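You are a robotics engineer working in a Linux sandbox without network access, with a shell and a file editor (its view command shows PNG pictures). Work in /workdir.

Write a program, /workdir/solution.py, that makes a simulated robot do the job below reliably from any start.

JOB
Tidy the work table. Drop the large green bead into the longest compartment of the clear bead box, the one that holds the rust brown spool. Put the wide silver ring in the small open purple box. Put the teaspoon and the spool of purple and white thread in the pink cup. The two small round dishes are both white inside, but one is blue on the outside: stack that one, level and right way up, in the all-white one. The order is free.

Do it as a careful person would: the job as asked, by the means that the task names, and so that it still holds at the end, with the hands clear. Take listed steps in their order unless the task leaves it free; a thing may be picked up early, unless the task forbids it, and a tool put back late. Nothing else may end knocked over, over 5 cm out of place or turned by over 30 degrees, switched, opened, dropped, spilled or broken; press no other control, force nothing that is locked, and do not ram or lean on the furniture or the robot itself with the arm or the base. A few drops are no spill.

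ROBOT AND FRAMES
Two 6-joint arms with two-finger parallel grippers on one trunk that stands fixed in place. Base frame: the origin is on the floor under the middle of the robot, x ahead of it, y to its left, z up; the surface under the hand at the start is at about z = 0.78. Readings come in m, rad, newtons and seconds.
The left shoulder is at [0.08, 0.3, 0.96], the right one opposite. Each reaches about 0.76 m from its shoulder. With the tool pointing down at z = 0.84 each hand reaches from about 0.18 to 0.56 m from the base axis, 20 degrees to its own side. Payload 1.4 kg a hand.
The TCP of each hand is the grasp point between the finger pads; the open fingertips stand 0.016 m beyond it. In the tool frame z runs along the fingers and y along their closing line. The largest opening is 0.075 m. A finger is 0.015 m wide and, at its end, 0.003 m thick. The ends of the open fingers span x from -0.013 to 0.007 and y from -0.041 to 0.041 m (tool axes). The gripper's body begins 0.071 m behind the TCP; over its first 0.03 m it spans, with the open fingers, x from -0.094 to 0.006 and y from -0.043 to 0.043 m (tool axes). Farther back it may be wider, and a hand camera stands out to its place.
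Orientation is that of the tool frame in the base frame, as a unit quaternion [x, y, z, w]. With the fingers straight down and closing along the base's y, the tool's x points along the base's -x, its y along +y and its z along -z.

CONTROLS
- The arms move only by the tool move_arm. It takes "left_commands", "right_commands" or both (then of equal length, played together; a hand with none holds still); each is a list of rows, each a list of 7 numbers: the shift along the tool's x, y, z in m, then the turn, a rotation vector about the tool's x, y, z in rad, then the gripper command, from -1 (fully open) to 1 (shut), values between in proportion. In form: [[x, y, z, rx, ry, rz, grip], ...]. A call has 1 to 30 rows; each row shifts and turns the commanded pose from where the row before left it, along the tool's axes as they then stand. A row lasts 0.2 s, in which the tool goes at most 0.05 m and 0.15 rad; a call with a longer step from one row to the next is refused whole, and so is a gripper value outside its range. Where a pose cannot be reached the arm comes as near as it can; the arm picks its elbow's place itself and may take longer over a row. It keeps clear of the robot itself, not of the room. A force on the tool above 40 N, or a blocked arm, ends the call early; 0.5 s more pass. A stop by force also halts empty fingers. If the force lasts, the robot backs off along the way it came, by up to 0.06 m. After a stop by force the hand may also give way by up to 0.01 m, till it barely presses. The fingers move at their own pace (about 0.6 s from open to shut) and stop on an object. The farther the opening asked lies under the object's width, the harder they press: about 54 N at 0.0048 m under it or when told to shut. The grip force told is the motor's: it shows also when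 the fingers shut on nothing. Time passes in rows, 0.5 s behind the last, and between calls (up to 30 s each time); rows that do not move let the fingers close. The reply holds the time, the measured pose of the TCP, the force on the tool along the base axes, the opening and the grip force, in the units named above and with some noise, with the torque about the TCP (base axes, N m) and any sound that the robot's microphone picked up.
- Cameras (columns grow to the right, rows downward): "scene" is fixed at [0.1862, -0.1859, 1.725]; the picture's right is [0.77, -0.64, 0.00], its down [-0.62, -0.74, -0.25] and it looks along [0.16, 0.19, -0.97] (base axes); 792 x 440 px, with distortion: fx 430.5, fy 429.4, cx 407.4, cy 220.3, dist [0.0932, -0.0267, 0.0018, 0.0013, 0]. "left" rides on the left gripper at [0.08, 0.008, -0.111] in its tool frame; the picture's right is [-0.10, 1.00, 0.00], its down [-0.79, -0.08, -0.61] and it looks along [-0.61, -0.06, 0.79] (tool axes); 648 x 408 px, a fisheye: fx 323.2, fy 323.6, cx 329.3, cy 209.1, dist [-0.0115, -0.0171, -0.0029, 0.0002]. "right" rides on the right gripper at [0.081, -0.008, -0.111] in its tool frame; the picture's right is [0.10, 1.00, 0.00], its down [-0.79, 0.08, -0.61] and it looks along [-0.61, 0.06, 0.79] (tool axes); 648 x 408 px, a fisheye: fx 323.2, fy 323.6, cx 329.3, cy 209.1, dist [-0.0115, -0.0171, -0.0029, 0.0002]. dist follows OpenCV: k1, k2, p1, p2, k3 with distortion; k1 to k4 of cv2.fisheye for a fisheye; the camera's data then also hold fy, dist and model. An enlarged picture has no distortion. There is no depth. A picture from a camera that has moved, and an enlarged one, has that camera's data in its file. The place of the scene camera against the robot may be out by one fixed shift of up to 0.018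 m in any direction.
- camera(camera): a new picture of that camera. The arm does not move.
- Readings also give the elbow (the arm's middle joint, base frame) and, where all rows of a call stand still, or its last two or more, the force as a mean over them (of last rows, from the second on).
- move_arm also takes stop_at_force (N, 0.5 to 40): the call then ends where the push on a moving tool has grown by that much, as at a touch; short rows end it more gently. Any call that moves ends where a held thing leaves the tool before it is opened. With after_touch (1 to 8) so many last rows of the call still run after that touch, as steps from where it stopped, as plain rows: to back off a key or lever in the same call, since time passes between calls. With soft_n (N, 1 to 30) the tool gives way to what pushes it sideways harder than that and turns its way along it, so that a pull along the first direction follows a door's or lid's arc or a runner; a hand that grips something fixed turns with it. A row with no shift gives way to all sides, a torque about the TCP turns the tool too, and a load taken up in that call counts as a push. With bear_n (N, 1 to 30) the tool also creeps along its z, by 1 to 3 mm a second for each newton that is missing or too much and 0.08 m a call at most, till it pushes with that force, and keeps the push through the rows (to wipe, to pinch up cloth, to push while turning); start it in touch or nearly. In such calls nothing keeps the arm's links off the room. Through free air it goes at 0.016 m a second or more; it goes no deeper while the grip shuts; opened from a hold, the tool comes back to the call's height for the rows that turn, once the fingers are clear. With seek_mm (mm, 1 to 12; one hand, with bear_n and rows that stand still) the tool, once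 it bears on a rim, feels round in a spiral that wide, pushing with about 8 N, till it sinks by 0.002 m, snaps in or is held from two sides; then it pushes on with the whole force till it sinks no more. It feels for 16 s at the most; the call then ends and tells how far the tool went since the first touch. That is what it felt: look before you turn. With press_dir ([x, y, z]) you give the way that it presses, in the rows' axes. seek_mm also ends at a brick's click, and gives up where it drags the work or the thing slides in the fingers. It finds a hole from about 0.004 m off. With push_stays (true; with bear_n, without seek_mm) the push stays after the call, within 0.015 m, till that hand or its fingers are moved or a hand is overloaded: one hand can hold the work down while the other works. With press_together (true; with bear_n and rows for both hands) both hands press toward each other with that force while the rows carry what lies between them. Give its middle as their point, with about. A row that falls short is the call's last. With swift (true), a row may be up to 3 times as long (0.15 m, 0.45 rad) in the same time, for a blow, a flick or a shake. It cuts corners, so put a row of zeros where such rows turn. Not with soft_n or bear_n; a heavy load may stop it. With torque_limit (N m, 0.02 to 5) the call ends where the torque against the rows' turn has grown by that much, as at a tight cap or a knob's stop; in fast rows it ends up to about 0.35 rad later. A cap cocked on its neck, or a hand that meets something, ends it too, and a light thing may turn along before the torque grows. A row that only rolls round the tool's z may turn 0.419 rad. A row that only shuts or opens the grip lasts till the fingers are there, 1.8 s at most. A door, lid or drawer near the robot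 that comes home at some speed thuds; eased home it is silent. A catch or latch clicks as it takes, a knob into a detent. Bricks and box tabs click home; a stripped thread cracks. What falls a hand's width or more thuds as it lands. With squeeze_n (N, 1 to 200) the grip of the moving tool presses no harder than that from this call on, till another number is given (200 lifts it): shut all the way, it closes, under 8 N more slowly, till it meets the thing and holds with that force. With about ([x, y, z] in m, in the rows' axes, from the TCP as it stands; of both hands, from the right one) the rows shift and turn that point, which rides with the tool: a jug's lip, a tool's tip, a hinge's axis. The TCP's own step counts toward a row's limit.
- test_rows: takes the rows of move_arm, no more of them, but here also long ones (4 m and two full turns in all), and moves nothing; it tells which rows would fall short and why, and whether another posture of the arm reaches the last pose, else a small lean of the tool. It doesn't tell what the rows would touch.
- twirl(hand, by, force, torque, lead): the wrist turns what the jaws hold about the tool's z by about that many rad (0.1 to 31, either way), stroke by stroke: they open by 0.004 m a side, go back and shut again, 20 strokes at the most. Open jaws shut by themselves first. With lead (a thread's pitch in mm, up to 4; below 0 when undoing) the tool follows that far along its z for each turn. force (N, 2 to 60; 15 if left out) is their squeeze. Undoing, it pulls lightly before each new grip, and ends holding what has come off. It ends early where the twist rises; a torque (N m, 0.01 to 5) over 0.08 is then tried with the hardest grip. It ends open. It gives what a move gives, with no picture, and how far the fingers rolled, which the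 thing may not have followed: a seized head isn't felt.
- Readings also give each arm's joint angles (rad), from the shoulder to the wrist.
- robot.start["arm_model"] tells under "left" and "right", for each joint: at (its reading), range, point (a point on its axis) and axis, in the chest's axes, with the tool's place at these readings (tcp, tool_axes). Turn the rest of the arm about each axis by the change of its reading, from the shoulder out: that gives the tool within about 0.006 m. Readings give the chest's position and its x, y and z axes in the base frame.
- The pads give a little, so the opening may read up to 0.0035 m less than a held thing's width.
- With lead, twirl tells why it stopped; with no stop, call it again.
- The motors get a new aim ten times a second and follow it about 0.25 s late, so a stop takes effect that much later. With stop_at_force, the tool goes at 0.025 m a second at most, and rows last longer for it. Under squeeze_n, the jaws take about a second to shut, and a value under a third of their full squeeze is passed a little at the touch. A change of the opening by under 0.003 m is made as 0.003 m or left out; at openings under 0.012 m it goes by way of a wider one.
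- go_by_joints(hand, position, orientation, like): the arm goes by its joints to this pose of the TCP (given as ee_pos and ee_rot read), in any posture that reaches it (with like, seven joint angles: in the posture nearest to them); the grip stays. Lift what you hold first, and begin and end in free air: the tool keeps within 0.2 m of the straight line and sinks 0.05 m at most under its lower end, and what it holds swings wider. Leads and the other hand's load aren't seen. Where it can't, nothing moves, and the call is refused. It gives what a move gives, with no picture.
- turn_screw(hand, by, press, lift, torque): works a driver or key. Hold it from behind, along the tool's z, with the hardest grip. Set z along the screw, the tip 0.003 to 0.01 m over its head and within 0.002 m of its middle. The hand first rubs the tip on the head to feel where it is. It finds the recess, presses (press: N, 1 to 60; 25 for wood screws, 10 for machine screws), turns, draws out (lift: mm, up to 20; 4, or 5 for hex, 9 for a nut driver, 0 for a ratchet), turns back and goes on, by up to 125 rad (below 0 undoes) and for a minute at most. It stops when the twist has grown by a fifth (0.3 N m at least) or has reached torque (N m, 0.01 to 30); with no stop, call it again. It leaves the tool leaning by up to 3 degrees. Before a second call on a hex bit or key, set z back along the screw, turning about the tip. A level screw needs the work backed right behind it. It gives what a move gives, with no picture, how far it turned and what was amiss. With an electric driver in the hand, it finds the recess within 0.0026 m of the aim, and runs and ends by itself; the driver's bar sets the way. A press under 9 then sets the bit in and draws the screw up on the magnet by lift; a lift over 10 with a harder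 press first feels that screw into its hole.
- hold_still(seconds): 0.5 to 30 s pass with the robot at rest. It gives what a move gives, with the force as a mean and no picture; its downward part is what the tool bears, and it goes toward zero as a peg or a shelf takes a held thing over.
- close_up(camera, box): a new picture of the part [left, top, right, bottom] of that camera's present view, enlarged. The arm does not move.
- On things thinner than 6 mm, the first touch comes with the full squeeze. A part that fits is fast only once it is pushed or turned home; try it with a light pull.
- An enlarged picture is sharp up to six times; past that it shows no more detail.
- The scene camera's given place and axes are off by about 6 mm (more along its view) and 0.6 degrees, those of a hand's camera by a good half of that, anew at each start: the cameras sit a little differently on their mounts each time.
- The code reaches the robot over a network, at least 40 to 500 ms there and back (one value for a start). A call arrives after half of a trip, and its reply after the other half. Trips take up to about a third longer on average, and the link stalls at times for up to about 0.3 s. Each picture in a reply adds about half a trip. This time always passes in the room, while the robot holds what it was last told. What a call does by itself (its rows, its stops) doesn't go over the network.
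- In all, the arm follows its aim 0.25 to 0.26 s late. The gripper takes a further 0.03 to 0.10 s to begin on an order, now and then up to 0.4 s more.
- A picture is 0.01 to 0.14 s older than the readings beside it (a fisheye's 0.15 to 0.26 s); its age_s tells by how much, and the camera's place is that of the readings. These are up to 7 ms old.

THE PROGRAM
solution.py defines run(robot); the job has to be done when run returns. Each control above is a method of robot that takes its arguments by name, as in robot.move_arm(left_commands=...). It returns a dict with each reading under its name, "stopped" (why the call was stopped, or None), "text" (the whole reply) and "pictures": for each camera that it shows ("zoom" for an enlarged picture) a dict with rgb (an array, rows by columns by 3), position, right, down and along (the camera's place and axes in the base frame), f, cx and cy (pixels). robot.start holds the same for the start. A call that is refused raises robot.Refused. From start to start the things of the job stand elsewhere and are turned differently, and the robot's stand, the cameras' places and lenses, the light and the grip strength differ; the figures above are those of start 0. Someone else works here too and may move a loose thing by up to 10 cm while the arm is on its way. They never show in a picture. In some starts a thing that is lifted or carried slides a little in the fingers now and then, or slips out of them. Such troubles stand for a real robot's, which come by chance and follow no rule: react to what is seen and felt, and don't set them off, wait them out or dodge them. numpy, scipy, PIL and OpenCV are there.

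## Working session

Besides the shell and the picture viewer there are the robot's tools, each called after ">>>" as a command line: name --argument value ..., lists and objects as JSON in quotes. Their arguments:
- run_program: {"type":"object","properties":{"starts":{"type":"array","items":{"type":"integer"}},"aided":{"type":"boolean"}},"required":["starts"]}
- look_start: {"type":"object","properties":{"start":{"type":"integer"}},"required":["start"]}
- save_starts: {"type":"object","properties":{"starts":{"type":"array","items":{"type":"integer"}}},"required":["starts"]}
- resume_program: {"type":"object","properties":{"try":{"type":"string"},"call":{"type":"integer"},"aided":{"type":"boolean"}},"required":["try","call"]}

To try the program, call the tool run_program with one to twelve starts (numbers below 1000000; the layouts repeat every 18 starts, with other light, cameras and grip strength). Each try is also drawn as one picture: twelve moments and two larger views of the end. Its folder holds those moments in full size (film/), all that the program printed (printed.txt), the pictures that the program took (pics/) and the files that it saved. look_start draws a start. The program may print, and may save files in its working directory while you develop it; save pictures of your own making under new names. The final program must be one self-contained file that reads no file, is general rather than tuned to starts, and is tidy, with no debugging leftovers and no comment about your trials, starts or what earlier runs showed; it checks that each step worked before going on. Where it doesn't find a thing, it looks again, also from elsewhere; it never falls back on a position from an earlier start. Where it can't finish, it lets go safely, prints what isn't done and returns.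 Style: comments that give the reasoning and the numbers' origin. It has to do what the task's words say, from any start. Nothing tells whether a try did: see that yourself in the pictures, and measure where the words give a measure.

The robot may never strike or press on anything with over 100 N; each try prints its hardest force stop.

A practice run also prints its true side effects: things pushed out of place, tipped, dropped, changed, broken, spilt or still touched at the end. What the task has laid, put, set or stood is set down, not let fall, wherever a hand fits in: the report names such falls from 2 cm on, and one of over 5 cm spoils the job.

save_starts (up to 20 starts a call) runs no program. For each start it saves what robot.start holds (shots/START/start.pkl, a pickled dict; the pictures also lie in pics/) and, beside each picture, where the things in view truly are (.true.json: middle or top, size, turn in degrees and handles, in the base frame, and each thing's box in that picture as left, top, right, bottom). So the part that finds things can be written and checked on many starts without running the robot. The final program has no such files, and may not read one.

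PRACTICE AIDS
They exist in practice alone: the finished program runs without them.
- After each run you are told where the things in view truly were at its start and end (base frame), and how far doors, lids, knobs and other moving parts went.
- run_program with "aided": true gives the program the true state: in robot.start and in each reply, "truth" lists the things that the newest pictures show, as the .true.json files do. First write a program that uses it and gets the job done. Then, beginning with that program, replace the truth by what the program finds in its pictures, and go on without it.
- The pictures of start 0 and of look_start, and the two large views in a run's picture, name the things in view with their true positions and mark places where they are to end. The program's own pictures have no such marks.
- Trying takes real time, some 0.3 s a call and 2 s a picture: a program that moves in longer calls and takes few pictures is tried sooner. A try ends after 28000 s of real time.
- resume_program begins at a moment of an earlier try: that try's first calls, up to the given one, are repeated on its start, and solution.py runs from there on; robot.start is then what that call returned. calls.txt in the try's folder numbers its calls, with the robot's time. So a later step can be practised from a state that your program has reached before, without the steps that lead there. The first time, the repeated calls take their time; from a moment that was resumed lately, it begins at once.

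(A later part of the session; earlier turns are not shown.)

```bash
cd /workdir && grep -n "def \|^class " solution.py | sed -n 1,200p
```

```text
32:class Setback(Exception):
41:def unit(v):
45:def wrap(angle):
49:def turn(vector):
53:def turn_between(a, b):
58:def heading_of(v):
62:def level(heading):
67:def tool_axes(heading, tilt=0.0, roll=0.0):
75:def apply(axes, v):
79:def grid(*ranges):
84:class Kinematics:
90:    def __init__(self, model, chest, sign):
106:    def chain(self, q):
112:        def limb(length, angle):
122:    def pose(self, q):
125:    def solve(self, tcp, axes):
142:    def slack(self, q):
162:def finger_points(opening, side, depths):
171:def finger_slices(opening):
184:class Arm:
188:    def __init__(self, robot, name, readings):
209:    def zeros(self):
213:    def read_angles(self):
217:    def angles(self):
221:    def intended(self):
225:    def pose(self):
229:    def miss(self):
234:    def held_up(self):
239:    def opening(self):
242:    def carried(self):
245:    def slack(self, q):
248:    def dislike(self, postures):
251:    def rows(self, tcps, axes):
257:    def commands(self, rows):
261:    def allows(self, postures):
269:    def send(self, rows, **options):
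281:    def follow(self, path, speed=0.2, push=0.03):
299:    def slide(self, tcp, axes=None, speed=0.06, push=0.008):
310:    def advance(self, tcp, axes, speed=0.05):
320:    def come_out(self):
325:    def set_opening(self, opening, squeeze=200):
329:    def look(self):
340:def paced(tcps, axes, speed):
354:def joint_path(start, end):
368:def as_bytes(image):
372:def widened(mask, pixels):
376:def above_surround(image, clear):
381:def camera_pose(arm, angles, seat_position, seat_axes):
387:class View:
390:    def __init__(self, arm, picture):
410:    def smooth(self):
413:    def tint_and_light(self):
419:    def colour(self, name):
425:    def classify(self):
445:    def take_changes_for(self, colour, earlier):
454:    def place(self):
459:    def towards(self, points):
462:    def pixels(self, points):
465:    def pixels_of_rays(self, rays):
471:    def from_tool(self, points):
474:    def clear_of_hand(self):
483:    def covered(self, parts):
490:    def telling(self, others):
498:    def sample(self, image, points):
502:    def sharpness(self, points):
507:    def sees(self, points):
511:def meet_plane(origin, rays, height):
515:def plane_points(low, high, step, height):
521:def overhead(views, colour, points, others):
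535:def fingertip_pixels(views):
558:def grain_map(view, points, lowest):
567:def fills(mask, half):
572:def patch_spots(usable, spacing, edge):
578:def patch_shift(first, second, i, j, half, room):
590:def peak_offset(three):
594:def softened(gaps):
601:def match_grain(views, step, search):
604:    def mapped(view):   # its grain, where a patch is wholly in sight, and where that is of wood and of the mat
624:def calibrate(arms, views):
637:    def adopt(x):
643:    def misfit(x, matches, noise):
672:class Grain:
676:    def __init__(self, views, mat):
688:    def seen_in(self, view):
693:    def locate(self, view):
695:        def gaps(x):
719:def circle(radius, z, count=24):
723:def circles(*profile):
727:def block_edges(middle, half):
733:def lathed(profile, thickness, order=(0, 1, 2)):
737:    def distance(points):
747:def blocks(*corners):
749:    def distance(points):
759:class Shape:
766:    def __init__(self, layers, distance, period=0.0, hole=None, unseen=()):
773:    def signed_parts(self, colour):
829:class Thing:
832:    def __init__(self, name, position, axes):
836:    def at(self, points):
840:    def middle(self):
844:    def match(self):
848:    def own(self, points):
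851:    def distance(self, points):
854:    def into(self, tcp, axes):
858:    def out_of(self, tcp, axes):
863:    def level_ways(self):
866:    def moved(self, shift, swing=(0, 0, 0)):
871:    def swung(self, pivot, swing):
874:    def named(self, name):
878:    def outlines(self, view, colour):
882:    def silhouette(self, view, colour):
889:def stances(name):
895:def apart(a, b):
909:def sum_inside(row_sums, outline):
920:def fit(thing, views, ways, others=()):
924:def best_fit(guesses, views, ways, others):
929:    def match(trial):
933:    def cost(x):    # the first term holds back what the pictures do not tell
944:def judged(thing, views, others=()):
961:def best_views(thing, views):
967:def likely_places(stance, views, low, high, ground, others, count=3):
997:def candidates(name, views, low, high, ground, others, least=FAIR):
1005:def rust_in_place(case, views):
1018:def rim_pixels(view, middle):
1028:def fit_rim(dish, views):
1031:    def gaps(x):    # in pixels, from each edge point to the rim
1047:class Slab:
1051:    def __init__(self, colour, views, top, under=None):
1064:    def outline(self):
1067:    def beyond_edges(self, points):
1070:    def beside(self, points):
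1089:def strayed_from(point):
1094:def posture(arm, x, y, z, heading, tilt, roll):
1100:def in_base(tcps, axes, points):
1105:def arm_balls(arm, postures):
1113:def claimed_balls(arm):
1121:def both_fingers(opening):
1126:class Bench:
1129:    def __init__(self, robot):
1140:    def other(self, arm):
1143:    def besides(self, *names):
1148:    def ground(self, points):
1155:    def surely_table(self, points):
1162:    def update(self, thing):
1171:    def survey(self):
1186:    def take_stock(self, views):
1199:    def search(self, name, views, least, round_about=None):
1215:    def search_dish(self, views, guesses):
1226:    def was_always_there(self, thing):
1232:    def tell_dishes_apart(self, views):
1253:    def map_clutter(self, views):
1277:    def distance(self, points, skip=(), give=0.0):
1297:    def clearances(self, arm, postures, opening, skip=()):
1309:    def load_clearance(self, arm, held, postures, skip=()):
1313:    def shortfall(self, arm, path):
1324:    def travel(self, arm, goal, onward=()):
1327:        def raised(q, part):        # toward a posture with the hand 0.27 m over the table
1330:        def drawn_in(q):            # the same nearer to the shoulder, where it passes the other arm
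1348:    def park(self, *arms):
1350:        def parked(arm):
1363:    def free_to_look(self):
1367:    def viewpoint(self, arm, point, elevation, not_along=()):
1390:    def look(self, arm):
1398:    def look_at(self, point, elevation, arms, not_along=()):
1407:    def look_round(self, point, elevations):
1416:    def follow_up(self, name, views):
1432:    def in_sight(self, name, views):
1444:    def notice_changes(self, views):
1452:    def cup_has_fallen(self):
1460:    def find_again(self, name):
1484:class Options:
1488:    def __init__(self, tcps, axes, cost, way=None, go=LIFT):
1494:    def __getitem__(self, index):
1498:    def course(self, arm):
1503:def pinch(points, axes, depth):
1513:def round_about(point, depth, cost_of_tilt):
1520:def slanting(toward, camera, slant, aside):
1526:def lowered(held, axes, own_point, places, floor):
1533:def hanging(direction, heading, lean, aside):
1541:def room_in_cup(cup, points):
1548:def slid(arm, views, shifts, swings, others):
1559:class Job:
1569:    def grasps(self, thing):
1572:    def places(self, bench, arm, held):
1575:    def least_score(self, bench):
1579:    def in_hand(self, bench, arm, view, beside):
1583:    def spot(self, bench):
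1587:    def sees_goal(self, bench, views):
1590:    def resting(self, bench, views):
1595:class BeadJob(Job):
1599:    def grasps(self, thing):
1602:    def places(self, bench, arm, held):
1616:    def spot(self, bench):
1619:    def resting(self, bench, views):
1634:class RingJob(Job):
1637:    def grasps(self, thing):
1641:    def places(self, bench, arm, held):
1650:    def resting(self, bench, views):
1659:class DishJob(Job):
1664:    def grasps(self, thing):
```

```bash
cd /workdir && ls runs/038_start314/pics/*.png | xargs -n1 basename | tr '\n' ' '; echo; grep -n "" runs/038_start314/calls.txt | sed -n 225,350p | cut -c1-60 | paste - - - 
```

```text
000_left.png 000_right.png 000_scene.png 004_left.png 007_left.png 009_left.png 012_left.png 014_left.png 017_left.png 019_left.png 022_left.png 025_left.png 027_left.png 030_left.png 034_right.png 036_right.png 039_right.png 041_right.png 044_right.png 046_right.png 049_right.png 051_right.png 054_right.png 056_right.png 059_right.png 065_left.png 068_left.png 082_left.png 085_left.png 092_left.png 094_left.png 104_left.png 108_right.png 117_left.png 122_left.png 136_left.png 139_left.png 152_left.png 156_left.png 162_right.png 165_right.png 175_right.png 178_right.png 189_right.png 192_right.png 199_right.png 202_right.png 212_right.png 215_left.png 224_right.png 225_left.png 237_right.png 240_right.png 249_left.png 251_left.png 266_left.png 272_right.png 275_right.png 281_right.png 284_right.png 291_left.png 293_left.png 311_left.png 317_right.png 320_right.png 326_left.png 329_left.png 335_right.png 337_right.png 350_right.png 352_right.png 355_left.png 361_right.png 364_right.png 365_left.png 368_right.png 370_right.png 371_left.png 376_right.png 378_right.png 379_left.png 390_left.png 393_left.png 396_right.png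 399_right.png 406_right.png 410_right.png 415_right.png 418_right.png 421_left.png 426_left.png 429_left.png 433_left.png 436_left.png 439_left.png 444_right.png 447_right.png 450_right.png 453_right.png 457_right.png 460_right.png 463_right.png 466_right.png 469_right.png 472_right.png 477_right.png 481_right.png 484_left.png 489_left.png 492_left.png 495_left.png 498_left.png 501_left.png 507_right.png 510_right.png 513_right.png 516_right.png 519_right.png 522_right.png 525_right.png 528_right.png 
225:225 405.6 s move_arm	226:226 406.9 s move_arm	227:227 408.7 s move_arm
228:228 410.1 s move_arm	229:229 412.8 s move_arm	230:230 415.4 s move_arm
231:231 415.7 s camera	232:232 419.3 s move_arm	233:233 419.6 s test_rows
234:234 423.7 s move_arm	235:235 424.1 s test_rows	236:236 427.3 s move_arm
237:237 427.6 s camera	238:238 428.6 s test_rows	239:239 430.5 s move_arm
240:240 430.8 s camera	241:241 431.9 s test_rows	242:242 434.7 s move_arm
243:243 435.2 s test_rows	244:244 440.8 s move_arm	245:245 441.1 s camera
246:246 442.2 s test_rows	247:247 445.2 s move_arm	248:248 445.5 s camera
249:249 446.6 s test_rows	250:250 451.6 s move_arm	251:251 452.9 s move_arm
252:252 453.2 s test_rows	253:253 457.4 s move_arm	254:254 457.6 s camera
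255:255 460.7 s move_arm	256:256 460.9 s camera	257:257 463.0 s move_arm
258:258 464.2 s move_arm	259:259 465.4 s move_arm	260:260 467.5 s move_arm
261:261 468.7 s move_arm	262:262 469.8 s move_arm	263:263 471.8 s move_arm
264:264 473.0 s move_arm	265:265 474.2 s move_arm	266:266 476.1 s move_arm
267:267 477.3 s move_arm	268:268 479.0 s move_arm	269:269 480.8 s move_arm
270:270 482.0 s move_arm	271:271 484.5 s move_arm	272:272 487.1 s move_arm
273:273 487.4 s camera	274:274 491.0 s move_arm	275:275 491.3 s test_rows
276:276 495.4 s move_arm	277:277 495.9 s test_rows	278:278 499.2 s move_arm
279:279 499.5 s camera	280:280 500.5 s test_rows	281:281 502.5 s move_arm
282:282 502.7 s camera	283:283 503.9 s test_rows	284:284 506.6 s move_arm
285:285 507.1 s test_rows	286:286 512.6 s move_arm	287:287 512.9 s camera
288:288 514.0 s test_rows	289:289 517.0 s move_arm	290:290 517.2 s camera
291:291 518.9 s test_rows	292:292 523.8 s move_arm	293:293 525.4 s move_arm
294:294 525.7 s test_rows	295:295 529.9 s move_arm	296:296 530.1 s camera
297:297 533.2 s move_arm	298:298 533.5 s camera	299:299 536.0 s move_arm
300:300 537.1 s move_arm	301:301 538.3 s move_arm	302:302 540.5 s move_arm
303:303 541.9 s move_arm	304:304 543.0 s move_arm	305:305 544.2 s move_arm
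306:306 546.1 s move_arm	307:307 548.9 s move_arm	308:308 549.3 s test_rows
309:309 553.3 s move_arm	310:310 553.6 s camera	311:311 555.5 s move_arm
312:312 555.8 s camera	313:313 556.5 s test_rows	314:314 561.1 s move_arm
315:315 561.3 s camera	316:316 562.3 s test_rows	317:317 563.6 s move_arm
318:318 565.5 s move_arm	319:319 566.7 s move_arm	320:320 567.8 s move_arm
321:321 568.1 s camera	322:322 570.1 s move_arm	323:323 570.4 s camera
324:324 571.1 s camera	325:325 573.0 s move_arm	326:326 574.7 s move_arm
327:327 575.0 s camera	328:328 577.0 s move_arm	329:329 577.2 s camera
330:330 577.9 s camera	331:331 580.1 s move_arm	332:332 581.3 s move_arm
333:333 582.4 s move_arm	334:334 584.6 s move_arm	335:335 584.9 s camera
336:336 586.8 s move_arm	337:337 587.1 s camera	338:338 587.8 s camera
339:339 589.7 s move_arm	340:340 591.1 s move_arm	341:341 592.2 s move_arm
342:342 593.4 s move_arm	343:343 595.2 s move_arm	344:344 597.4 s move_arm
345:345 598.5 s move_arm	346:346 601.1 s move_arm	347:347 603.1 s move_arm
348:348 603.3 s camera	349:349 604.7 s test_rows	350:350 606.1 s move_arm
```

```bash
cd /workdir && sed -n 1540,2179p solution.py
```

```text
def room_in_cup(cup, points):
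    """How far inside the cup's wall these points are; ample for those above its rim."""
    own = cup.own(points)
    inside = np.interp(own[..., 2], [CUP_FLOOR, CUP_HEIGHT], CUP_INSIDE) - np.hypot(own[..., 0], own[..., 1])
    return np.where(own[..., 2] < CUP_HEIGHT + 0.01, inside, 1.0).min(-1)


def slid(arm, views, shifts, swings, others):
    """The held thing as the views show it, if it has slid by about one of these shifts along itself and
    swung by about one of these angles round the pads. Across itself it cannot slide far and stay held."""
    thing, (tcp, axes) = arm.carried(), arm.pose
    along, normal, pads = thing.axes[:, 0], axes[:, 1], tcp + TIP / 2 * axes[:, 2]
    guesses = [thing.moved(shift * along).swung(pads, swing * normal) for shift, swing in zip(*grid(shifts, swings))]
    ways = np.array([[*0.003 * along, 0, 0, 0], [*0.0004 * np.cross(normal, along), 0, 0, 0],
                     [*0.05 * np.cross(normal, thing.middle - pads), *0.05 * normal]])
    return best_fit(guesses, views, ways, others)


class Job:
    """One thing and where it goes."""
    name = goal = None
    opening = width = None      # fingers apart on the way in; least and most reading on the thing
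    squeeze = 25                # newtons
    looks = 2                   # at so many stops of the way to the goal the hand looks
    watched = False             # whether the other hand then looks on from the side
    after = ()                  # what has to be in the goal first
    elevations = (1.4, 0.9, 0.9)    # of the looks that check the outcome

    def grasps(self, thing):
        raise NotImplementedError

    def places(self, bench, arm, held):
        raise NotImplementedError

    def least_score(self, bench):
        """With no better score for its place, the thing is rather laid out anew and taken again."""
        return NO_PLACE

    def in_hand(self, bench, arm, view, beside):
        """The held thing as the hand's view and the views from beside show it; None if they do not."""
        return None

    def spot(self, bench):
        """Where to look for the thing once it is in its goal."""
        return bench.things[self.goal].middle

    def sees_goal(self, bench, views):
        return bench.follow_up(self.goal, views)

    def resting(self, bench, views):
        """The thing as these views show it in its goal; None if it is not rightly there."""
        raise NotImplementedError


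class BeadJob(Job):
    name, goal, opening, width = "bead", "bead box", 0.036, (0.009, 0.021)
    elevations = (1.4, 1.1, 1.1)

    def grasps(self, thing):
        return round_about(thing.middle, 0.006, 6)

    def places(self, bench, arm, held):
        """As deep in the free half of the compartment as the fingers fit. The box is far off, so the hand leans over
        its front rows, at worst nearly level and high up; but with one finger under the bead, that would stay on it."""
        case = bench.things[self.goal]
        either_way = rad(np.arange(-60, 61, 15))
        heading, tilt, roll, along, fall = grid(either_way, rad(np.arange(25, 91, 5)), either_way,
                                                [0.045, 0.06], np.geomspace(0.02, 0.11, 15))
        axes = tool_axes(heading, tilt, roll)
        places = case.at(np.stack([along, np.full_like(along, CELL_Y), 0 * along], -1))
        tcps = lowered(held, axes, held.shape.middle, places, case.position[2] + 0.002 + fall)
        over = 0.045 * UP - 0.02 * axes[:, :, 2]
        side_by_side = np.abs(axes[:, 2, 1]) < 0.55     # the fingers close within 33 degrees of level
        return Options(tcps, axes, 300 * fall + 60 * np.abs(along - 0.06), [over, 0.35 * over], over)[side_by_side]

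    def spot(self, bench):
        return bench.things[self.goal].at(np.array([0.06, CELL_Y, 0.01]))

    def resting(self, bench, views):
        """The frosted walls hide it from some sides, so each view is tried by itself. From the steepest view in reach
        only a fifth of it shows if it lies against the near wall, but nothing else in there is green."""
        case = bench.things[self.goal]
        floor = case.at(np.array([0, CELL_Y, 0.002]))
        half = np.abs(case.axes[:2, :2]) @ [CASE_HALF[0], CELL_HALF]
        low, high = floor[:2] - half, floor[:2] + half
        for view in views:
            for thing in candidates(self.name, [view], low, high, lambda points: floor[2], [], 0.12):
                x, y, _ = case.own(thing.middle)
                if abs(y - CELL_Y) < CELL_HALF - 0.003 and abs(x) < CASE_HALF[0]:
                    return thing
        return None


class RingJob(Job):
    name, goal, opening, width = "ring", "purple box", 0.047, (0.022, 0.032)

    def grasps(self, thing):
        # The ring is 6 mm high, so the fingertips go right down to the table.
        return round_about(thing.middle - 0.0015 * UP, 0.003, 10)

    def places(self, bench, arm, held):
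        box = bench.things[self.goal]
        heading, tilt, roll, fall = grid(HEADINGS, rad([0, 12, 24, 34]), rad(np.arange(-180, 180, 45)),
                                         [0.005, 0.008, 0.012, 0.016])
        axes = tool_axes(heading, tilt, roll)
        slant = np.arccos(np.clip(axes[:, 2] @ held.axes[:, 2], -1, 1))
        tcps = lowered(held, axes, held.shape.middle, box.position, box.position[2] + BOX_FLOOR + fall)
        return Options(tcps, axes, 1200 * fall + 10 * slant, [0.075 * UP, 0.03 * UP, 0.01 * UP])

    def resting(self, bench, views):
        box = bench.things[self.goal]
        floor = box.at(BOX_FLOOR * UP)
        for thing in candidates(self.name, views, floor[:2] - 0.04, floor[:2] + 0.04, lambda points: floor[2], []):
            if np.abs(box.own(thing.middle)[:2]).max() < 0.035:
                return thing
        return None


class DishJob(Job):
    """The dish is wider than the fingers open, so it is pinched by its wall, one finger in it and one under it."""
    name, goal, opening, width, squeeze = "blue dish", "white dish", 0.02, (0.007, 0.015), 45
    SLOPE = rad(42)

    def grasps(self, thing):
        heading, roll = grid(rad(np.arange(-180, 180, 7.5)), rad([-90, 90]))
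        axes = thing.axes @ tool_axes(heading, np.pi / 2 - self.SLOPE, roll)
        rim, back = thing.at(0.0225 * UP - 0.0535 * level(heading)), -axes[:, :, 2]
        # The pads widen toward -x, so their middle is 4 mm that way. The thin lip gives no hold; from a centimetre
        # under it the wall reads 11 mm thick, most of it outside the rim's line, so the fingers keep 3.5 mm that way.
        tcps = rim + axes @ [0.004, 0, 0.014 - TIP] - 0.0035 * np.sign(axes[:, 2:, 1]) * axes[:, :, 1]
        return Options(tcps, axes, 0 * heading, [0.07 * back + 0.04 * UP, 0.04 * back, 0.012 * back])

    def places(self, bench, arm, held):
        under = bench.things[self.goal]
        axes = turn(rad(np.arange(-180, 180, 7.5))[:, None] * UP) @ held.axes.T
        tcps = under.position + (NESTED + 0.003) * UP - axes @ held.position
        way = [LIFT + 0.015 * UP, 0.025 * UP, 0.01 * UP]
        return Options(tcps, axes, np.zeros(len(axes)), way, -0.04 * axes[:, :, 2])

    def in_hand(self, bench, arm, view, beside):
        """By its rim or, if it has swung down so far that the hand sees that edge on, by its blue outside."""
        dish, (tcp, axes) = fit_rim(arm.carried(), [view]), arm.pose
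        if dish.contrast > RIM_SEEN:
            return dish
        as_taken, pads = arm.carried().named("dish's outside"), tcp + TIP / 2 * axes[:, 2]
        guesses = [as_taken.moved(out * axes[:, 2]).swung(pads, axes @ [down, aside, 0])
                   for down, aside, out in zip(*grid(rad(np.arange(-60, 61, 7.5)), rad([-20, 0, 20]), [0, 0.008]))]
        outside = best_fit(guesses, [view], ANY_WAY[:5], [])
        return outside.named(self.name) if outside.contrast > SURE and outside.seen > 0.4 else None

    @staticmethod
    def stacked(rim, under):
        """Whether a rim is level, and as high as that of a dish in the one under it."""
        return (rim.contrast > RIM_SEEN and rim.axes[2, 2] > np.cos(rad(6))
                and abs(rim.position[2] - under.position[2] - NESTED) < 0.006)

    def sees_goal(self, bench, views):
        """The upper dish hides the lower one, so the stack is known by its rim's height."""
        under = bench.things[self.goal]
        old = under.position
        for rim in candidates(self.name, views, *strayed_from(old), lambda points: old[2] + NESTED, []):
            rim = fit_rim(rim, views)
            if self.stacked(rim, under):
                if np.linalg.norm((rim.position - old)[:2]) > 0.02:
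                    bench.things[self.goal] = under.moved((rim.position - old) * [1, 1, 0])
                return True
        return bench.follow_up(self.goal, views)

    def resting(self, bench, views):
        under = bench.things[self.goal]
        dish = fit_rim(Thing(self.name, under.position + NESTED * UP, np.eye(3)), views)
        centred = np.linalg.norm((dish.position - under.position)[:2]) < 0.012
        return dish if centred and self.stacked(dish, under) else None


class SpoolJob(Job):
    """The spool is longer than the cup is wide. It is taken near one end with the fingers slanting
    along it, so that it can be stood up in the cup without the hand lying flat."""
    name, goal, opening, width, watched = "spool", "cup", 0.056, (0.03, 0.042), True
    elevations = (1.0, 1.0, 1.0)    # from straight above one looks through its core

    def grasps(self, thing):
        if abs(thing.axes[2, 0]) > 0.7:     # it has come to stand on end
            return round_about(thing.middle + 0.031 * UP, 0.007, 0)
        end, from_middle, camera, slant, aside = grid([-1, 1], [0.0, 0.025, 0.031], [-1, 1], SLANTS,
                                                      rad([-20, -10, 0, 10, 20]))
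        toward = end[:, None] * thing.axes[:, 0]        # from the fingers to the end that goes down
        axes = slanting(toward, camera, slant, aside)
        tcps = pinch(thing.middle - from_middle[:, None] * toward, axes, 0.010)
        cost = 10 * np.abs(aside) + 300 * np.abs(from_middle - 0.025) + 20 * np.maximum(0.3 - slant, 0)
        return Options(tcps, axes, cost)

    def places(self, bench, arm, held):
        cup = bench.things[self.goal]
        end = np.sign(held.axes[:, 0] @ (held.middle - [0, 0, TIP / 2]))
        heading, lean, aside, fall = grid(HEADINGS, rad([-6, 0, 6, 12]), rad([-8, 0, 8]),
                                          [0.003, 0.007, 0.012, 0.018, 0.026, 0.035])
        axes = hanging(end * held.axes[:, 0], heading, lean, aside)
        foot = held.shape.middle + [end * SPOOL_HALF, 0, 0]
        tcps = lowered(held, axes, foot, cup.position, cup.position[2] + CUP_FLOOR + fall)
        room = room_in_cup(cup, in_base(tcps, axes, held.at(held.shape.points)))
        cost = 700 * fall + 30 * np.hypot(lean, aside) + 3000 * np.maximum(0.003 - room, 0)
        at_rim = (CUP_HEIGHT - CUP_FLOOR - fall)[:, None] * UP
        way = [at_rim + 0.03 * UP, at_rim + 0.008 * UP, at_rim - 0.016 * UP, 0.015 * UP]
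        return Options(tcps, axes, cost, way)[room > 0]

    def least_score(self, bench):
        return NO_PLACE if self.name in bench.laid_anew else -16        # that of a fall of 2.5 cm

    def in_hand(self, bench, arm, view, beside):
        # It is still above the cup, so what is seen of the cup bounds it.
        spool = slid(arm, [view, *beside[-1:]], [-0.012, 0, 0.012], rad(np.arange(-40, 41, 5)),
                     bench.besides(self.name, self.goal))
        return spool if spool.match > FAIR else None

    def resting(self, bench, views):
        """Its top stands out of the cup; its foot is as nearly under that as the wall allows."""
        cup = bench.things[self.goal]
        guesses = [Thing("spool's top", cup.at(np.array([x, y, CUP_FLOOR + 2 * SPOOL_HALF])), np.eye(3))
                   for x, y in zip(*grid(*[np.arange(-0.03, 0.031, 0.0075)] * 2))]
        top = best_fit(guesses, views, ANY_WAY[:3], [])
        x, y, z = cup.own(top.position)
        if top.contrast < FAIR or np.hypot(x, y) > 0.036 or not 0.085 < z < 0.11:
            return None
        foot = cup.at(np.array([x, y, 0]) * min(1, 0.007 / (np.hypot(x, y) + 1e-9)) + CUP_FLOOR * UP)
        along = unit(top.position - foot)
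        axes = turn(heading_of(along) * UP) @ turn([0, -np.arcsin(along[2]), 0])
        return Thing(self.name, top.position - axes @ [SPOOL_HALF, 0, SPOOL_RADIUS], axes)


class SpoonJob(Job):
    """The spoon goes in bowl first beside the spool, and is held slantwise like it.
    It would tip the light cup if that were empty."""
    name, goal, opening, width, watched, looks = "spoon", "cup", 0.028, (0.002, 0.013), True, 4
    after = ("spool",)
    elevations = (0.8, 0.8, 1.2)
    POINT = np.array([0.07, 0, 0.011])      # the bowl's tip

    def grasps(self, thing):
        along, camera, slant, aside = grid([-0.018, -0.026, -0.034], [-1, 1], SLANTS, rad([-10, 0, 10]))
        axes = slanting(thing.axes[:, 0], camera, slant, aside)
        points = thing.at(np.stack([along, 0 * along, np.full_like(along, 0.005)], -1))
        # The fingertips just touch the table; when the hand leans, the lower one does.
        higher = self.opening / 2 * np.abs(np.sin(aside)) - 0.001
        cost = 25 * np.abs(aside) - 150 * along + 20 * np.maximum(0.1 - slant, 0)
        return Options(pinch(points, axes, 0.005) + higher[:, None] * UP, axes, cost)

    def places(self, bench, arm, held):
        """The bowl goes down by the wall, beyond the spool (side 1) or on the hand's side of it."""
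        cup, spool = bench.things[self.goal], bench.things["spool"]
        heading, lean, side, fall = grid(HEADINGS, rad([-10, -5, 0, 5, 10, 15]), [-1, 1], [0.012, 0.018, 0.026, 0.035])
        axes = hanging(held.axes[:, 0], heading, lean, 0 * lean)
        outward = side[:, None] * level(heading)
        # The bowl is 9 mm deep, and its middle 23 mm from its tip.
        radius = np.interp(CUP_FLOOR + fall + 0.023, [CUP_FLOOR, CUP_HEIGHT], CUP_INSIDE) - 0.009
        tcps = lowered(held, axes, np.array([0.047, 0, 0.007]), cup.position + radius[:, None] * outward,
                       cup.position[2] + CUP_FLOOR + fall)
        # Where the spool leans, and where the handle would push its top aside, is the worse side.
        leans = outward @ (spool.middle + np.sign(spool.axes[2, 0]) * SPOOL_HALF * spool.axes[:, 0] - cup.position)
        pushed = np.maximum(leans + SPOOL_RADIUS - radius + 0.06 * np.tan(side * lean), 0)
        cost = 400 * fall + 3 * (side < 0) + 500 * (leans + pushed)
        # The other hand has to see it between the pads from their side, which it cannot do from far round the cup.
        cost += 14 * np.maximum(0.6 - np.abs(axes[:, :2, 1] @ unit((cup.position - bench.other(arm).kin.base)[:2])), 0)
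        # The point passes the spool's top far out, and only then, just over the rim, comes inward.
        off_middle = ((tcps + axes @ held.at(self.POINT) - cup.position) * outward).sum(1)
< truncated lines 267-332 >
...       + 200 * np.linalg.norm(options.tcps + options.way[stop] - tcp, axis=1))
    # The dish's lower finger has to go right down to the other dish's wall.
    skip = (job.name, job.goal) if isinstance(job, DishJob) else (job.name,)
    # A real hold is a millimetre or two off the planned one, which should not rule out the planned place.
    least_slack, leeway = (0.02, 3) if held is arm.held else (0.04, 0)
    scores = rate(bench, arm, options, job.width[1] + 0.006, skip, held, (job.name, job.goal, *job.after), least_slack)
    least = job.least_score(bench) - leeway if stop is None else NO_PLACE
    return (scores.max(), options[scores.argmax()]) if (scores > least).any() else (-np.inf, None)


def plan_grasp(bench, job):
    """Score, arm and grasp that do best for both taking the thing and putting it down. The score
    is minus infinity if the grasp only serves to lay the thing out anew."""
    thing, best, plan = bench.things[job.name], -np.inf, (-np.inf, None, None)
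    options = job.grasps(thing)
    for arm in bench.arms:
        scores, tried = rate(bench, arm, options, job.opening, (job.name,)), []
        for k in np.argsort(-scores):
            if scores[k] + 6 <= best or len(tried) == 24:       # no place scores over 6
                break
            held = thing.into(options.tcps[k], options.axes[k])
            # Grasps that hold the thing alike would be put down alike.
            mark = np.append(held.axes[:, 0 if thing.shape.period else 2] * thing.shape.radius, held.middle)
            if all(np.linalg.norm(mark - earlier) > 0.004 for earlier in tried):
                tried.append(mark)
                place = plan_place(bench, arm, job, held)[0]
                total = scores[k] + max(place, job.least_score(bench) - 15)     # the detour has its own risks
                if total > best:
                    best, plan = total, (scores[k] + place, arm, options[k])
    return plan


def plan_laying(bench, arm, job):
    """A pose in which to lay the held thing down again: where it was taken or, if it cannot be
    taken to its goal from there, on free table nearby and turned so that it can."""
    def prospect(option):
        bench.things[job.name] = held.out_of(option.tcps, option.axes)
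        score = plan_grasp(bench, job)[0]
        del bench.things[job.name]
        return score

    tcp, axes, held = arm.taken_at
    back = Options(tcp[None], axes[None], np.zeros(1), [LIFT])[0]
    if np.isfinite(prospect(back)):
        return back
    x, y, swing = grid(*[np.arange(-0.16, 0.161, 0.04)] * 2, rad(np.arange(-180, 180, 30)))
    tcps = tcp + np.stack([x, y, np.full_like(x, TABLE - bench.ground(held.out_of(tcp, axes).middle))], -1)
    turned = turn(swing[:, None] * UP) @ axes
    points = in_base(tcps, turned, held.at(held.shape.points))
    room = np.minimum(bench.distance(points, give=0.1), TRUNK(points) - 0.04).min(1)
    options = Options(tcps, turned, 20 * np.hypot(x, y) - 200 * np.minimum(room, 0.07), [LIFT])
    fitting = (room > 0.025) & (bench.ground(points).max(1) == TABLE) & bench.surely_table(points).all(1)
    scores = np.full(len(x), -np.inf)
    scores[fitting] = rate(bench, arm, options[fitting], job.opening)
    # The best spot for each way of turning it; the first with a good prospect will do.
    spots = [np.where(swing == angle, scores, -np.inf).argmax() for angle in np.unique(swing[np.isfinite(scores)])]
    best, plan = -np.inf, back
    for k in sorted(spots, key=lambda k: -scores[k]):
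        if best < -8 and (score := prospect(options[k])) > best:
            best, plan = score, options[k]
    return plan

# ------------------------------------------------------------------ taking and putting

def holds(arm):
    return arm.opening > 0.0008     # shut on nothing the fingers read zero


def check_grip(arm):
    if not holds(arm):
        raise Setback(f"the {arm.held.name} has left the fingers")


def approach(bench, arm, option):
    """Travel to the first stop of the way in. False if the robot would not go the whole course."""
    course = option.course(arm)
    return bench.travel(arm, course[0], course[1:])


def come_to(bench, job):
    """Bring an open hand to the first stop of its way to the job's thing. Returns the arm, the grasp,
    and the thing as it was planned for; from there all is seen to stand as the plan has it."""
    for _ in range(8):
        bench.park(*bench.arms)
        _, arm, grasp = plan_grasp(bench, job)
        if grasp is None:
            raise Setback(f"no hand can take the {job.name} where it lies")
        before = dict(bench.things)
        arm.set_opening(job.opening)
        if approach(bench, arm, grasp):
            views = [arm.look()]
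            bench.notice_changes(views)
            if bench.in_sight(job.name, views) and all(apart(before[key], bench.things[key]) < 0.01 for key in before):
                return arm, grasp, before[job.name]
    raise Setback(f"no hand gets to the {job.name}")


def take(bench, job):
    """Take the job's thing and lift it. Returns the arm that holds it."""
    def aim():      # the grasp moves along with the thing
        now = bench.things[job.name]
        swing = now.axes @ planned.axes.T
        if np.linalg.norm(turn_between(planned.axes, now.axes)) > 0.3 or apart(planned, now) > 0.015:
            raise Setback(f"the {job.name} is not where it was")
        return now.middle + swing @ (grasp.tcps - planned.middle), swing @ grasp.axes

    arm, grasp, planned = come_to(bench, job)
    # Should this go fail, the next is rather made in another way; the more so, the oftener it has.
    arm.shunned.append((arm.intended, 4 + arm.dislike(arm.intended)))
    for deeper in (0.0, 0.003):
        tcp, axes = aim()
        arm.advance(tcp + grasp.way[1], axes, 0.07)
        if not bench.follow_up(job.name, [arm.look()]):
            raise Setback(f"the {job.name} is not where it was")
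        tcp, axes = aim()
        if not all(arm.advance(tcp + offset, axes, 0.04) for offset in (*grasp.way[1:], deeper * axes[:, 2])):
            raise Setback(f"something is in the way to the {job.name}")
        arm.set_opening(0.0, job.squeeze)
        if job.width[0] < arm.opening < job.width[1]:
            break
        arm.set_opening(job.opening)            # at best they have caught its edge
        arm.come_out()
    else:
        raise Setback(f"the fingers have not closed on the {job.name}")
    # Closing centres the thing between the pads; along them it is where the hand has got to.
    arm.held = bench.things.pop(job.name).into(tcp + axes @ ((arm.pose[0] - tcp) @ axes * [1, 0, 1]), axes)
    arm.taken_at, arm.way_back = (tcp, axes, arm.held), [tcp + grasp.go]
    arm.come_out()
    check_grip(arm)
    return arm


def post_watcher(bench, arm, point):
    """A hand's own camera sees a long thing end on, so the other hand comes to look at this point from
    the side, from where it leaves the first one room to go on. Returns its view, in a list, if it can."""
    watcher, ahead = bench.other(arm), arm.pose[1][:, 2]
    for _ in range(3):
        views = bench.look_at(point, 0.6, [watcher], [ahead, -ahead])
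        if not views or arm.allows(np.array(arm.ahead)):
            return views
        watcher.shunned.append((watcher.intended, np.inf))
    bench.park(watcher)
    return []


def look_on(bench, watcher, beside):
    """Add a view of the watching hand to its earlier ones. It has not moved, so bare metal shows as a change."""
    beside.append(bench.look(watcher))
    if len(beside) > 2:
        beside[-1].take_changes_for("silver", beside[:2])


def close_in(bench, arm, job, place, beside):
    """At the first stops of the way to the goal, see how the goal stands and how the thing is held,
    and mend the plan. Returns the place, or None if the hand has to come anew."""
    for stop in range(job.looks):
        if stop and not arm.advance(place.tcps + place.way[stop], place.axes):
            return None
        check_grip(arm)
        view = arm.look()
        if beside:
            look_on(bench, bench.other(arm), beside)
        elif job.watched and not stop:
            beside += post_watcher(bench, arm, bench.things[job.goal].position + 0.11 * UP)
        was = arm.carried()
        arm.held = (job.in_hand(bench, arm, view, beside) or was).into(*arm.pose)
        bench.notice_changes([view, *beside[-1:]])
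        if not stop and not bench.in_sight(job.goal, [view, *beside]):
            return None
        place = plan_place(bench, arm, job, arm.held, stop)[1]
        # At the last stop the thing is too near its goal for more than a small correction.
        if place is None or stop == job.looks - 1 and apart(was, arm.carried()) > 0.012:
            return None
        tcp = place.tcps + place.way[stop]
        if np.linalg.norm(tcp - arm.pose[0]) > 0.03 or np.linalg.norm(turn_between(arm.pose[1], place.axes)) > 0.6:
            return None                 # too far to go there straight
        if not arm.advance(tcp, place.axes):
            return None
    return place


def put(bench, arm, job):
    """Carry the held thing to its goal and set it down. Returns the watching hand's view of the outcome, if any."""
    hindered = False
    for _ in range(8):
        arm.come_out()
        bench.park(bench.other(arm))
        place, beside = plan_place(bench, arm, job, arm.held)[1], []
        if place is None:
            break
        if not approach(bench, arm, place):
            continue
        first, place = arm.intended, close_in(bench, arm, job, place, beside)
        arm.shunned.append((first, 2))
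        if place and all(arm.advance(place.tcps + offset, place.axes, 0.04) for offset in place.way[job.looks:]):
            arm.advance(place.tcps, place.axes, 0.03)       # if it stops short here, it rests already
            check_grip(arm)
            let_go(bench, arm, place.tcps + place.go)
            if len(beside) > 2:     # back where the watching hand first saw it, the hand is no change
                arm.slide(place.tcps + place.way[0])
                look_on(bench, bench.other(arm), beside)
                return beside[-1:]
            return []
        if arm.way_back and arm.held_up:
            if hindered:
                raise Setback(f"something is in the way into the {job.goal}")
            hindered = True
    raise Setback(f"the {job.name} cannot be put down as it is held")


def let_go(bench, arm, way_out):
    arm.set_opening(arm.opening + 0.009)
    bench.things[arm.held.name], arm.held, arm.way_back = arm.carried(), None, [way_out]
    arm.come_out()


def lay_down(bench, arm):
    """Set the held thing down on a spot from which it can be taken anew, or else right under the hand."""
    bench.park(bench.other(arm))
    job = next(job for job in JOBS if job.name == arm.held.name)
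    any(approach(bench, arm, plan_laying(bench, arm, job)) for _ in range(3))
    bench.laid_anew.add(job.name)
    arm.held = (job.in_hand(bench, arm, arm.look(), []) or arm.carried()).into(*arm.pose)
    (tcp, axes), thing = arm.kin.pose(arm.intended), arm.carried()
    drop = thing.at(thing.shape.points)[:, 2].min() - bench.ground(thing.middle) - 0.002
    for rest in (0.04, 0.025, 0.01, 0.0):
        if rest < drop and not arm.advance(tcp - (drop - rest) * UP, axes):
            break
    let_go(bench, arm, arm.pose[0] - 0.04 * axes[:, 2] + 0.02 * UP)


def clear_hands(bench):
    """Take the hands out from among the things, empty, and park them."""
    for _ in range(3):
        try:
            for arm in bench.arms:
                if arm.held:
                    arm.send([STILL] * 3)           # lets the fingers shut if the thing is gone
                    if not holds(arm):
                        bench.things[arm.held.name], arm.held = arm.carried(), None
                if not arm.held and arm.asked_opening == 0:
                    arm.set_opening(arm.opening + 0.012)
                arm.come_out()
                if arm.held:
                    lay_down(bench, arm)
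            bench.park(*bench.arms)
            return
        except MISHAPS as setback:
            print(f"Setback: {setback}.")


def is_done(bench, job, beside=()):
    """Whether the job's thing rests in its goal, by the watching hand's view or by looks from two or three sides."""
    for views in itertools.chain([beside] if beside else [], bench.look_round(job.spot(bench), job.elevations)):
        thing = job.resting(bench, views) if job.sees_goal(bench, views) else None
        if thing is not None:
            bench.things[job.name], bench.inside[job.name] = thing, job.goal
            return True
    return False


def do(bench, job, amiss):
    """Up to five goes at one job, given what was amiss with it before.
    Returns what still is, or None once it is seen to be done."""
    if any(name not in bench.inside for name in job.after):
        return f"it has to go in after the {job.after[0]}"
    for arm in bench.arms:
        arm.shunned = []
    for _ in range(5):
        try:
            if job.goal not in bench.things and not bench.find_again(job.goal):
                return f"the {job.goal} is nowhere to be seen"
            if amiss and job.goal == "cup" and bench.cup_has_fallen():
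                return "the cup has been knocked over"
            if amiss or job.name not in bench.things:
                found = bench.find_again(job.name)
                # It may have fallen into its goal, or have lain there unseen.
                if not found or np.linalg.norm((bench.things[job.name].middle - job.spot(bench))[:2]) < 0.07:
                    if is_done(bench, job):
                        return None
                if not found:
                    return "it is nowhere to be seen"
            if is_done(bench, job, put(bench, take(bench, job), job)):
                return None
            amiss = f"it is not seen to rest in the {job.goal}"
        except MISHAPS as setback:
            amiss = str(setback)
        print(f"Setback with the {job.name}: {amiss}.")
        clear_hands(bench)
    return amiss


def run(robot):
    bench, amiss = Bench(robot), {}
    try:
        bench.survey()
        for name in sorted({name for job in JOBS for name in (job.name, job.goal)} - set(bench.things)):
            bench.find_again(name)      # before any hand goes down, since it could be in the way
        for job in 2 * JOBS:            # what fails at first gets a second turn
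            if job.name not in bench.inside:
                amiss[job] = do(bench, job, amiss.get(job))
    except MISHAPS as setback:
        print(f"Setback: {setback}.")
    clear_hands(bench)
    for job in JOBS:
        if job.name in bench.inside:
            print(f"The {job.name} is in the {job.goal}.")
        else:
            print(f"Not done: the {job.name} in the {job.goal}; {amiss.get(job, 'the work broke off')}.")
```

```bash
cd /workdir && python3 - <<'E'
from PIL import Image, ImageDraw
import glob,os
d='runs/038_start314/pics/'
def sheet(names,out):
    W,H=432,272
    n=len(names); cols=4; rows=(n+cols-1)//cols
    S=Image.new('RGB',(cols*W,rows*H))
    for i,nm in enumerate(names):
        im=Image.open(d+nm+'.png').convert('RGB').resize((W,H))
        ImageDraw.Draw(im).text((4,4),nm,fill=(255,255,0))
        S.paste(im,((i%cols)*W,(i//cols)*H))
    S.save(out)
sheet('249_left 251_left 266_left 272_right 275_right 281_right 284_right 291_left 293_left 311_left 317_right 320_right 326_left 329_left 335_right 337_right'.split(),'/tmp/s1.png')
sheet('350_right 352_right 355_left 361_right 364_right 365_left 368_right 370_right 371_left 376_right 378_right 379_left 390_left 393_left 396_right 399_right'.split(),'/tmp/s2.png')
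E
```

```text
(no output)
```

```bash
cd /workdir && sed -n 1800,1875p solution.py
```

```text
        pushed = np.maximum(leans + SPOOL_RADIUS - radius + 0.06 * np.tan(side * lean), 0)
        cost = 400 * fall + 3 * (side < 0) + 500 * (leans + pushed)
        # The other hand has to see it between the pads from their side, which it cannot do from far round the cup.
        cost += 14 * np.maximum(0.6 - np.abs(axes[:, :2, 1] @ unit((cup.position - bench.other(arm).kin.base)[:2])), 0)
        # The point passes the spool's top far out, and only then, just over the rim, comes inward.
        off_middle = ((tcps + axes @ held.at(self.POINT) - cup.position) * outward).sum(1)
        out = (CUP_INSIDE[1] - 0.005 - off_middle)[:, None] * outward
        at_rim = (CUP_HEIGHT - CUP_FLOOR - fall)[:, None] * UP
        over, back = at_rim + 0.04 * UP + out, -level(heading)
        # The first two stops are off to the side, so that the watching hand sees what lies behind the spoon.
        way = [over + 0.05 * back, over + 0.025 * back, over,
               at_rim + 0.008 * UP + out, at_rim - 0.002 * UP + 0.5 * out, 0.5 * at_rim]
        return Options(tcps, axes, cost, way, 0.06 * UP - 0.03 * axes[:, :, 2])

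    def in_hand(self, bench, arm, view, beside):
        if len(beside) < 3:
            return None
        spoon = slid(arm, beside[-1:], [-0.014, -0.007, 0, 0.007, 0.014], rad(np.arange(-45, 46, 2.5)),
                     bench.besides(self.name))
        return spoon if spoon.contrast > 0.3 else None

    def resting(self, bench, views):
        cup, guesses = bench.things[self.goal], []
        leanings = grid(rad(np.arange(-180, 180, 7.5)), rad(np.arange(0, 41, 4)), [-0.018, 0.0, 0.018])
        for heading, lean, back in zip(*leanings):
            axes = turn(heading * UP) @ turn([0, np.pi / 2 + lean, 0])
            tip = cup.at((CUP_FLOOR + 0.003) * UP) + back * level(heading)
            guesses.append(Thing("spoon's handle", tip - axes @ self.POINT, axes))
        handle = best_fit(guesses, views, ANY_WAY[:5], bench.besides(self.name))
        spoon = handle.named(self.name)
        return spoon if handle.contrast > 0.3 and -0.01 < room_in_cup(cup, spoon.at(self.POINT)[None]) < 0.04 else None


# Small things first; the spool before the spoon, which then fills the gap that is left.
JOBS = [BeadJob(), RingJob(), DishJob(), SpoolJob(), SpoonJob()]


# ------------------------------------------------------------------ choosing poses

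def rate(bench, arm, options, opening, skip=(), held=None, held_skip=(), least_slack=0.04):
    """A score for each option: room round the hand and in the joints, less its cost."""
    course = options.course(arm)
    slack = arm.slack(course).min(0)
    ease = np.interp(slack, [0.02, 0.04, 0.22], [-2.0, 1.0, 5.5])
    plain = np.where(slack > least_slack, ease - options.cost - arm.dislike(course[0]), -np.inf)
    scores = np.full(len(plain), -np.inf)
    order = np.argsort(-plain)[:np.isfinite(plain).sum()]
    for first in range(0, len(order), 300):
        some = order[first:first + 300]
        if plain[some[0]] < scores.max() - 8:   # the rest could hardly catch up
            break
        fingers, rest = np.full(len(some), 0.008), np.full(len(some), 0.025)
        for q in np.roll(course[::-1], -1, axis=0):     # the pose itself first, as it rules out the most
            now = bench.clearances(arm, q[some], opening, skip)
            fingers, rest = np.minimum(fingers, now[0]), np.minimum(rest, now[1])
            if held is not None:
                rest = np.minimum(rest, 0.006 + bench.load_clearance(arm, held, q[some], held_skip) * 4)
            keep = (fingers > 0.0015) & (rest > 0.004)
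            some, fingers, rest = some[keep], fingers[keep], rest[keep]
            if not len(some):
                break
        scores[some] = plain[some] + 1200 * (fingers - 0.008) + 500 * (rest - 0.025)
    return scores


def plan_place(bench, arm, job, held, stop=None):
    """Score and best pose to let go in. If the hand is at a stop of its way there, it would rather stay on that way."""
    options = job.places(bench, arm, held)
    if stop is not None:
        tcp, axes = arm.pose
        options.cost = (options.cost + 12 * np.linalg.norm(turn_between(axes, options.axes), axis=1)
                        + 200 * np.linalg.norm(options.tcps + options.way[stop] - tcp, axis=1))
    # The dish's lower finger has to go right down to the other dish's wall.
    skip = (job.name, job.goal) if isinstance(job, DishJob) else (job.name,)
    # A real hold is a millimetre or two off the planned one, which should not rule out the planned place.
    least_slack, leeway = (0.02, 3) if held is arm.held else (0.04, 0)
```

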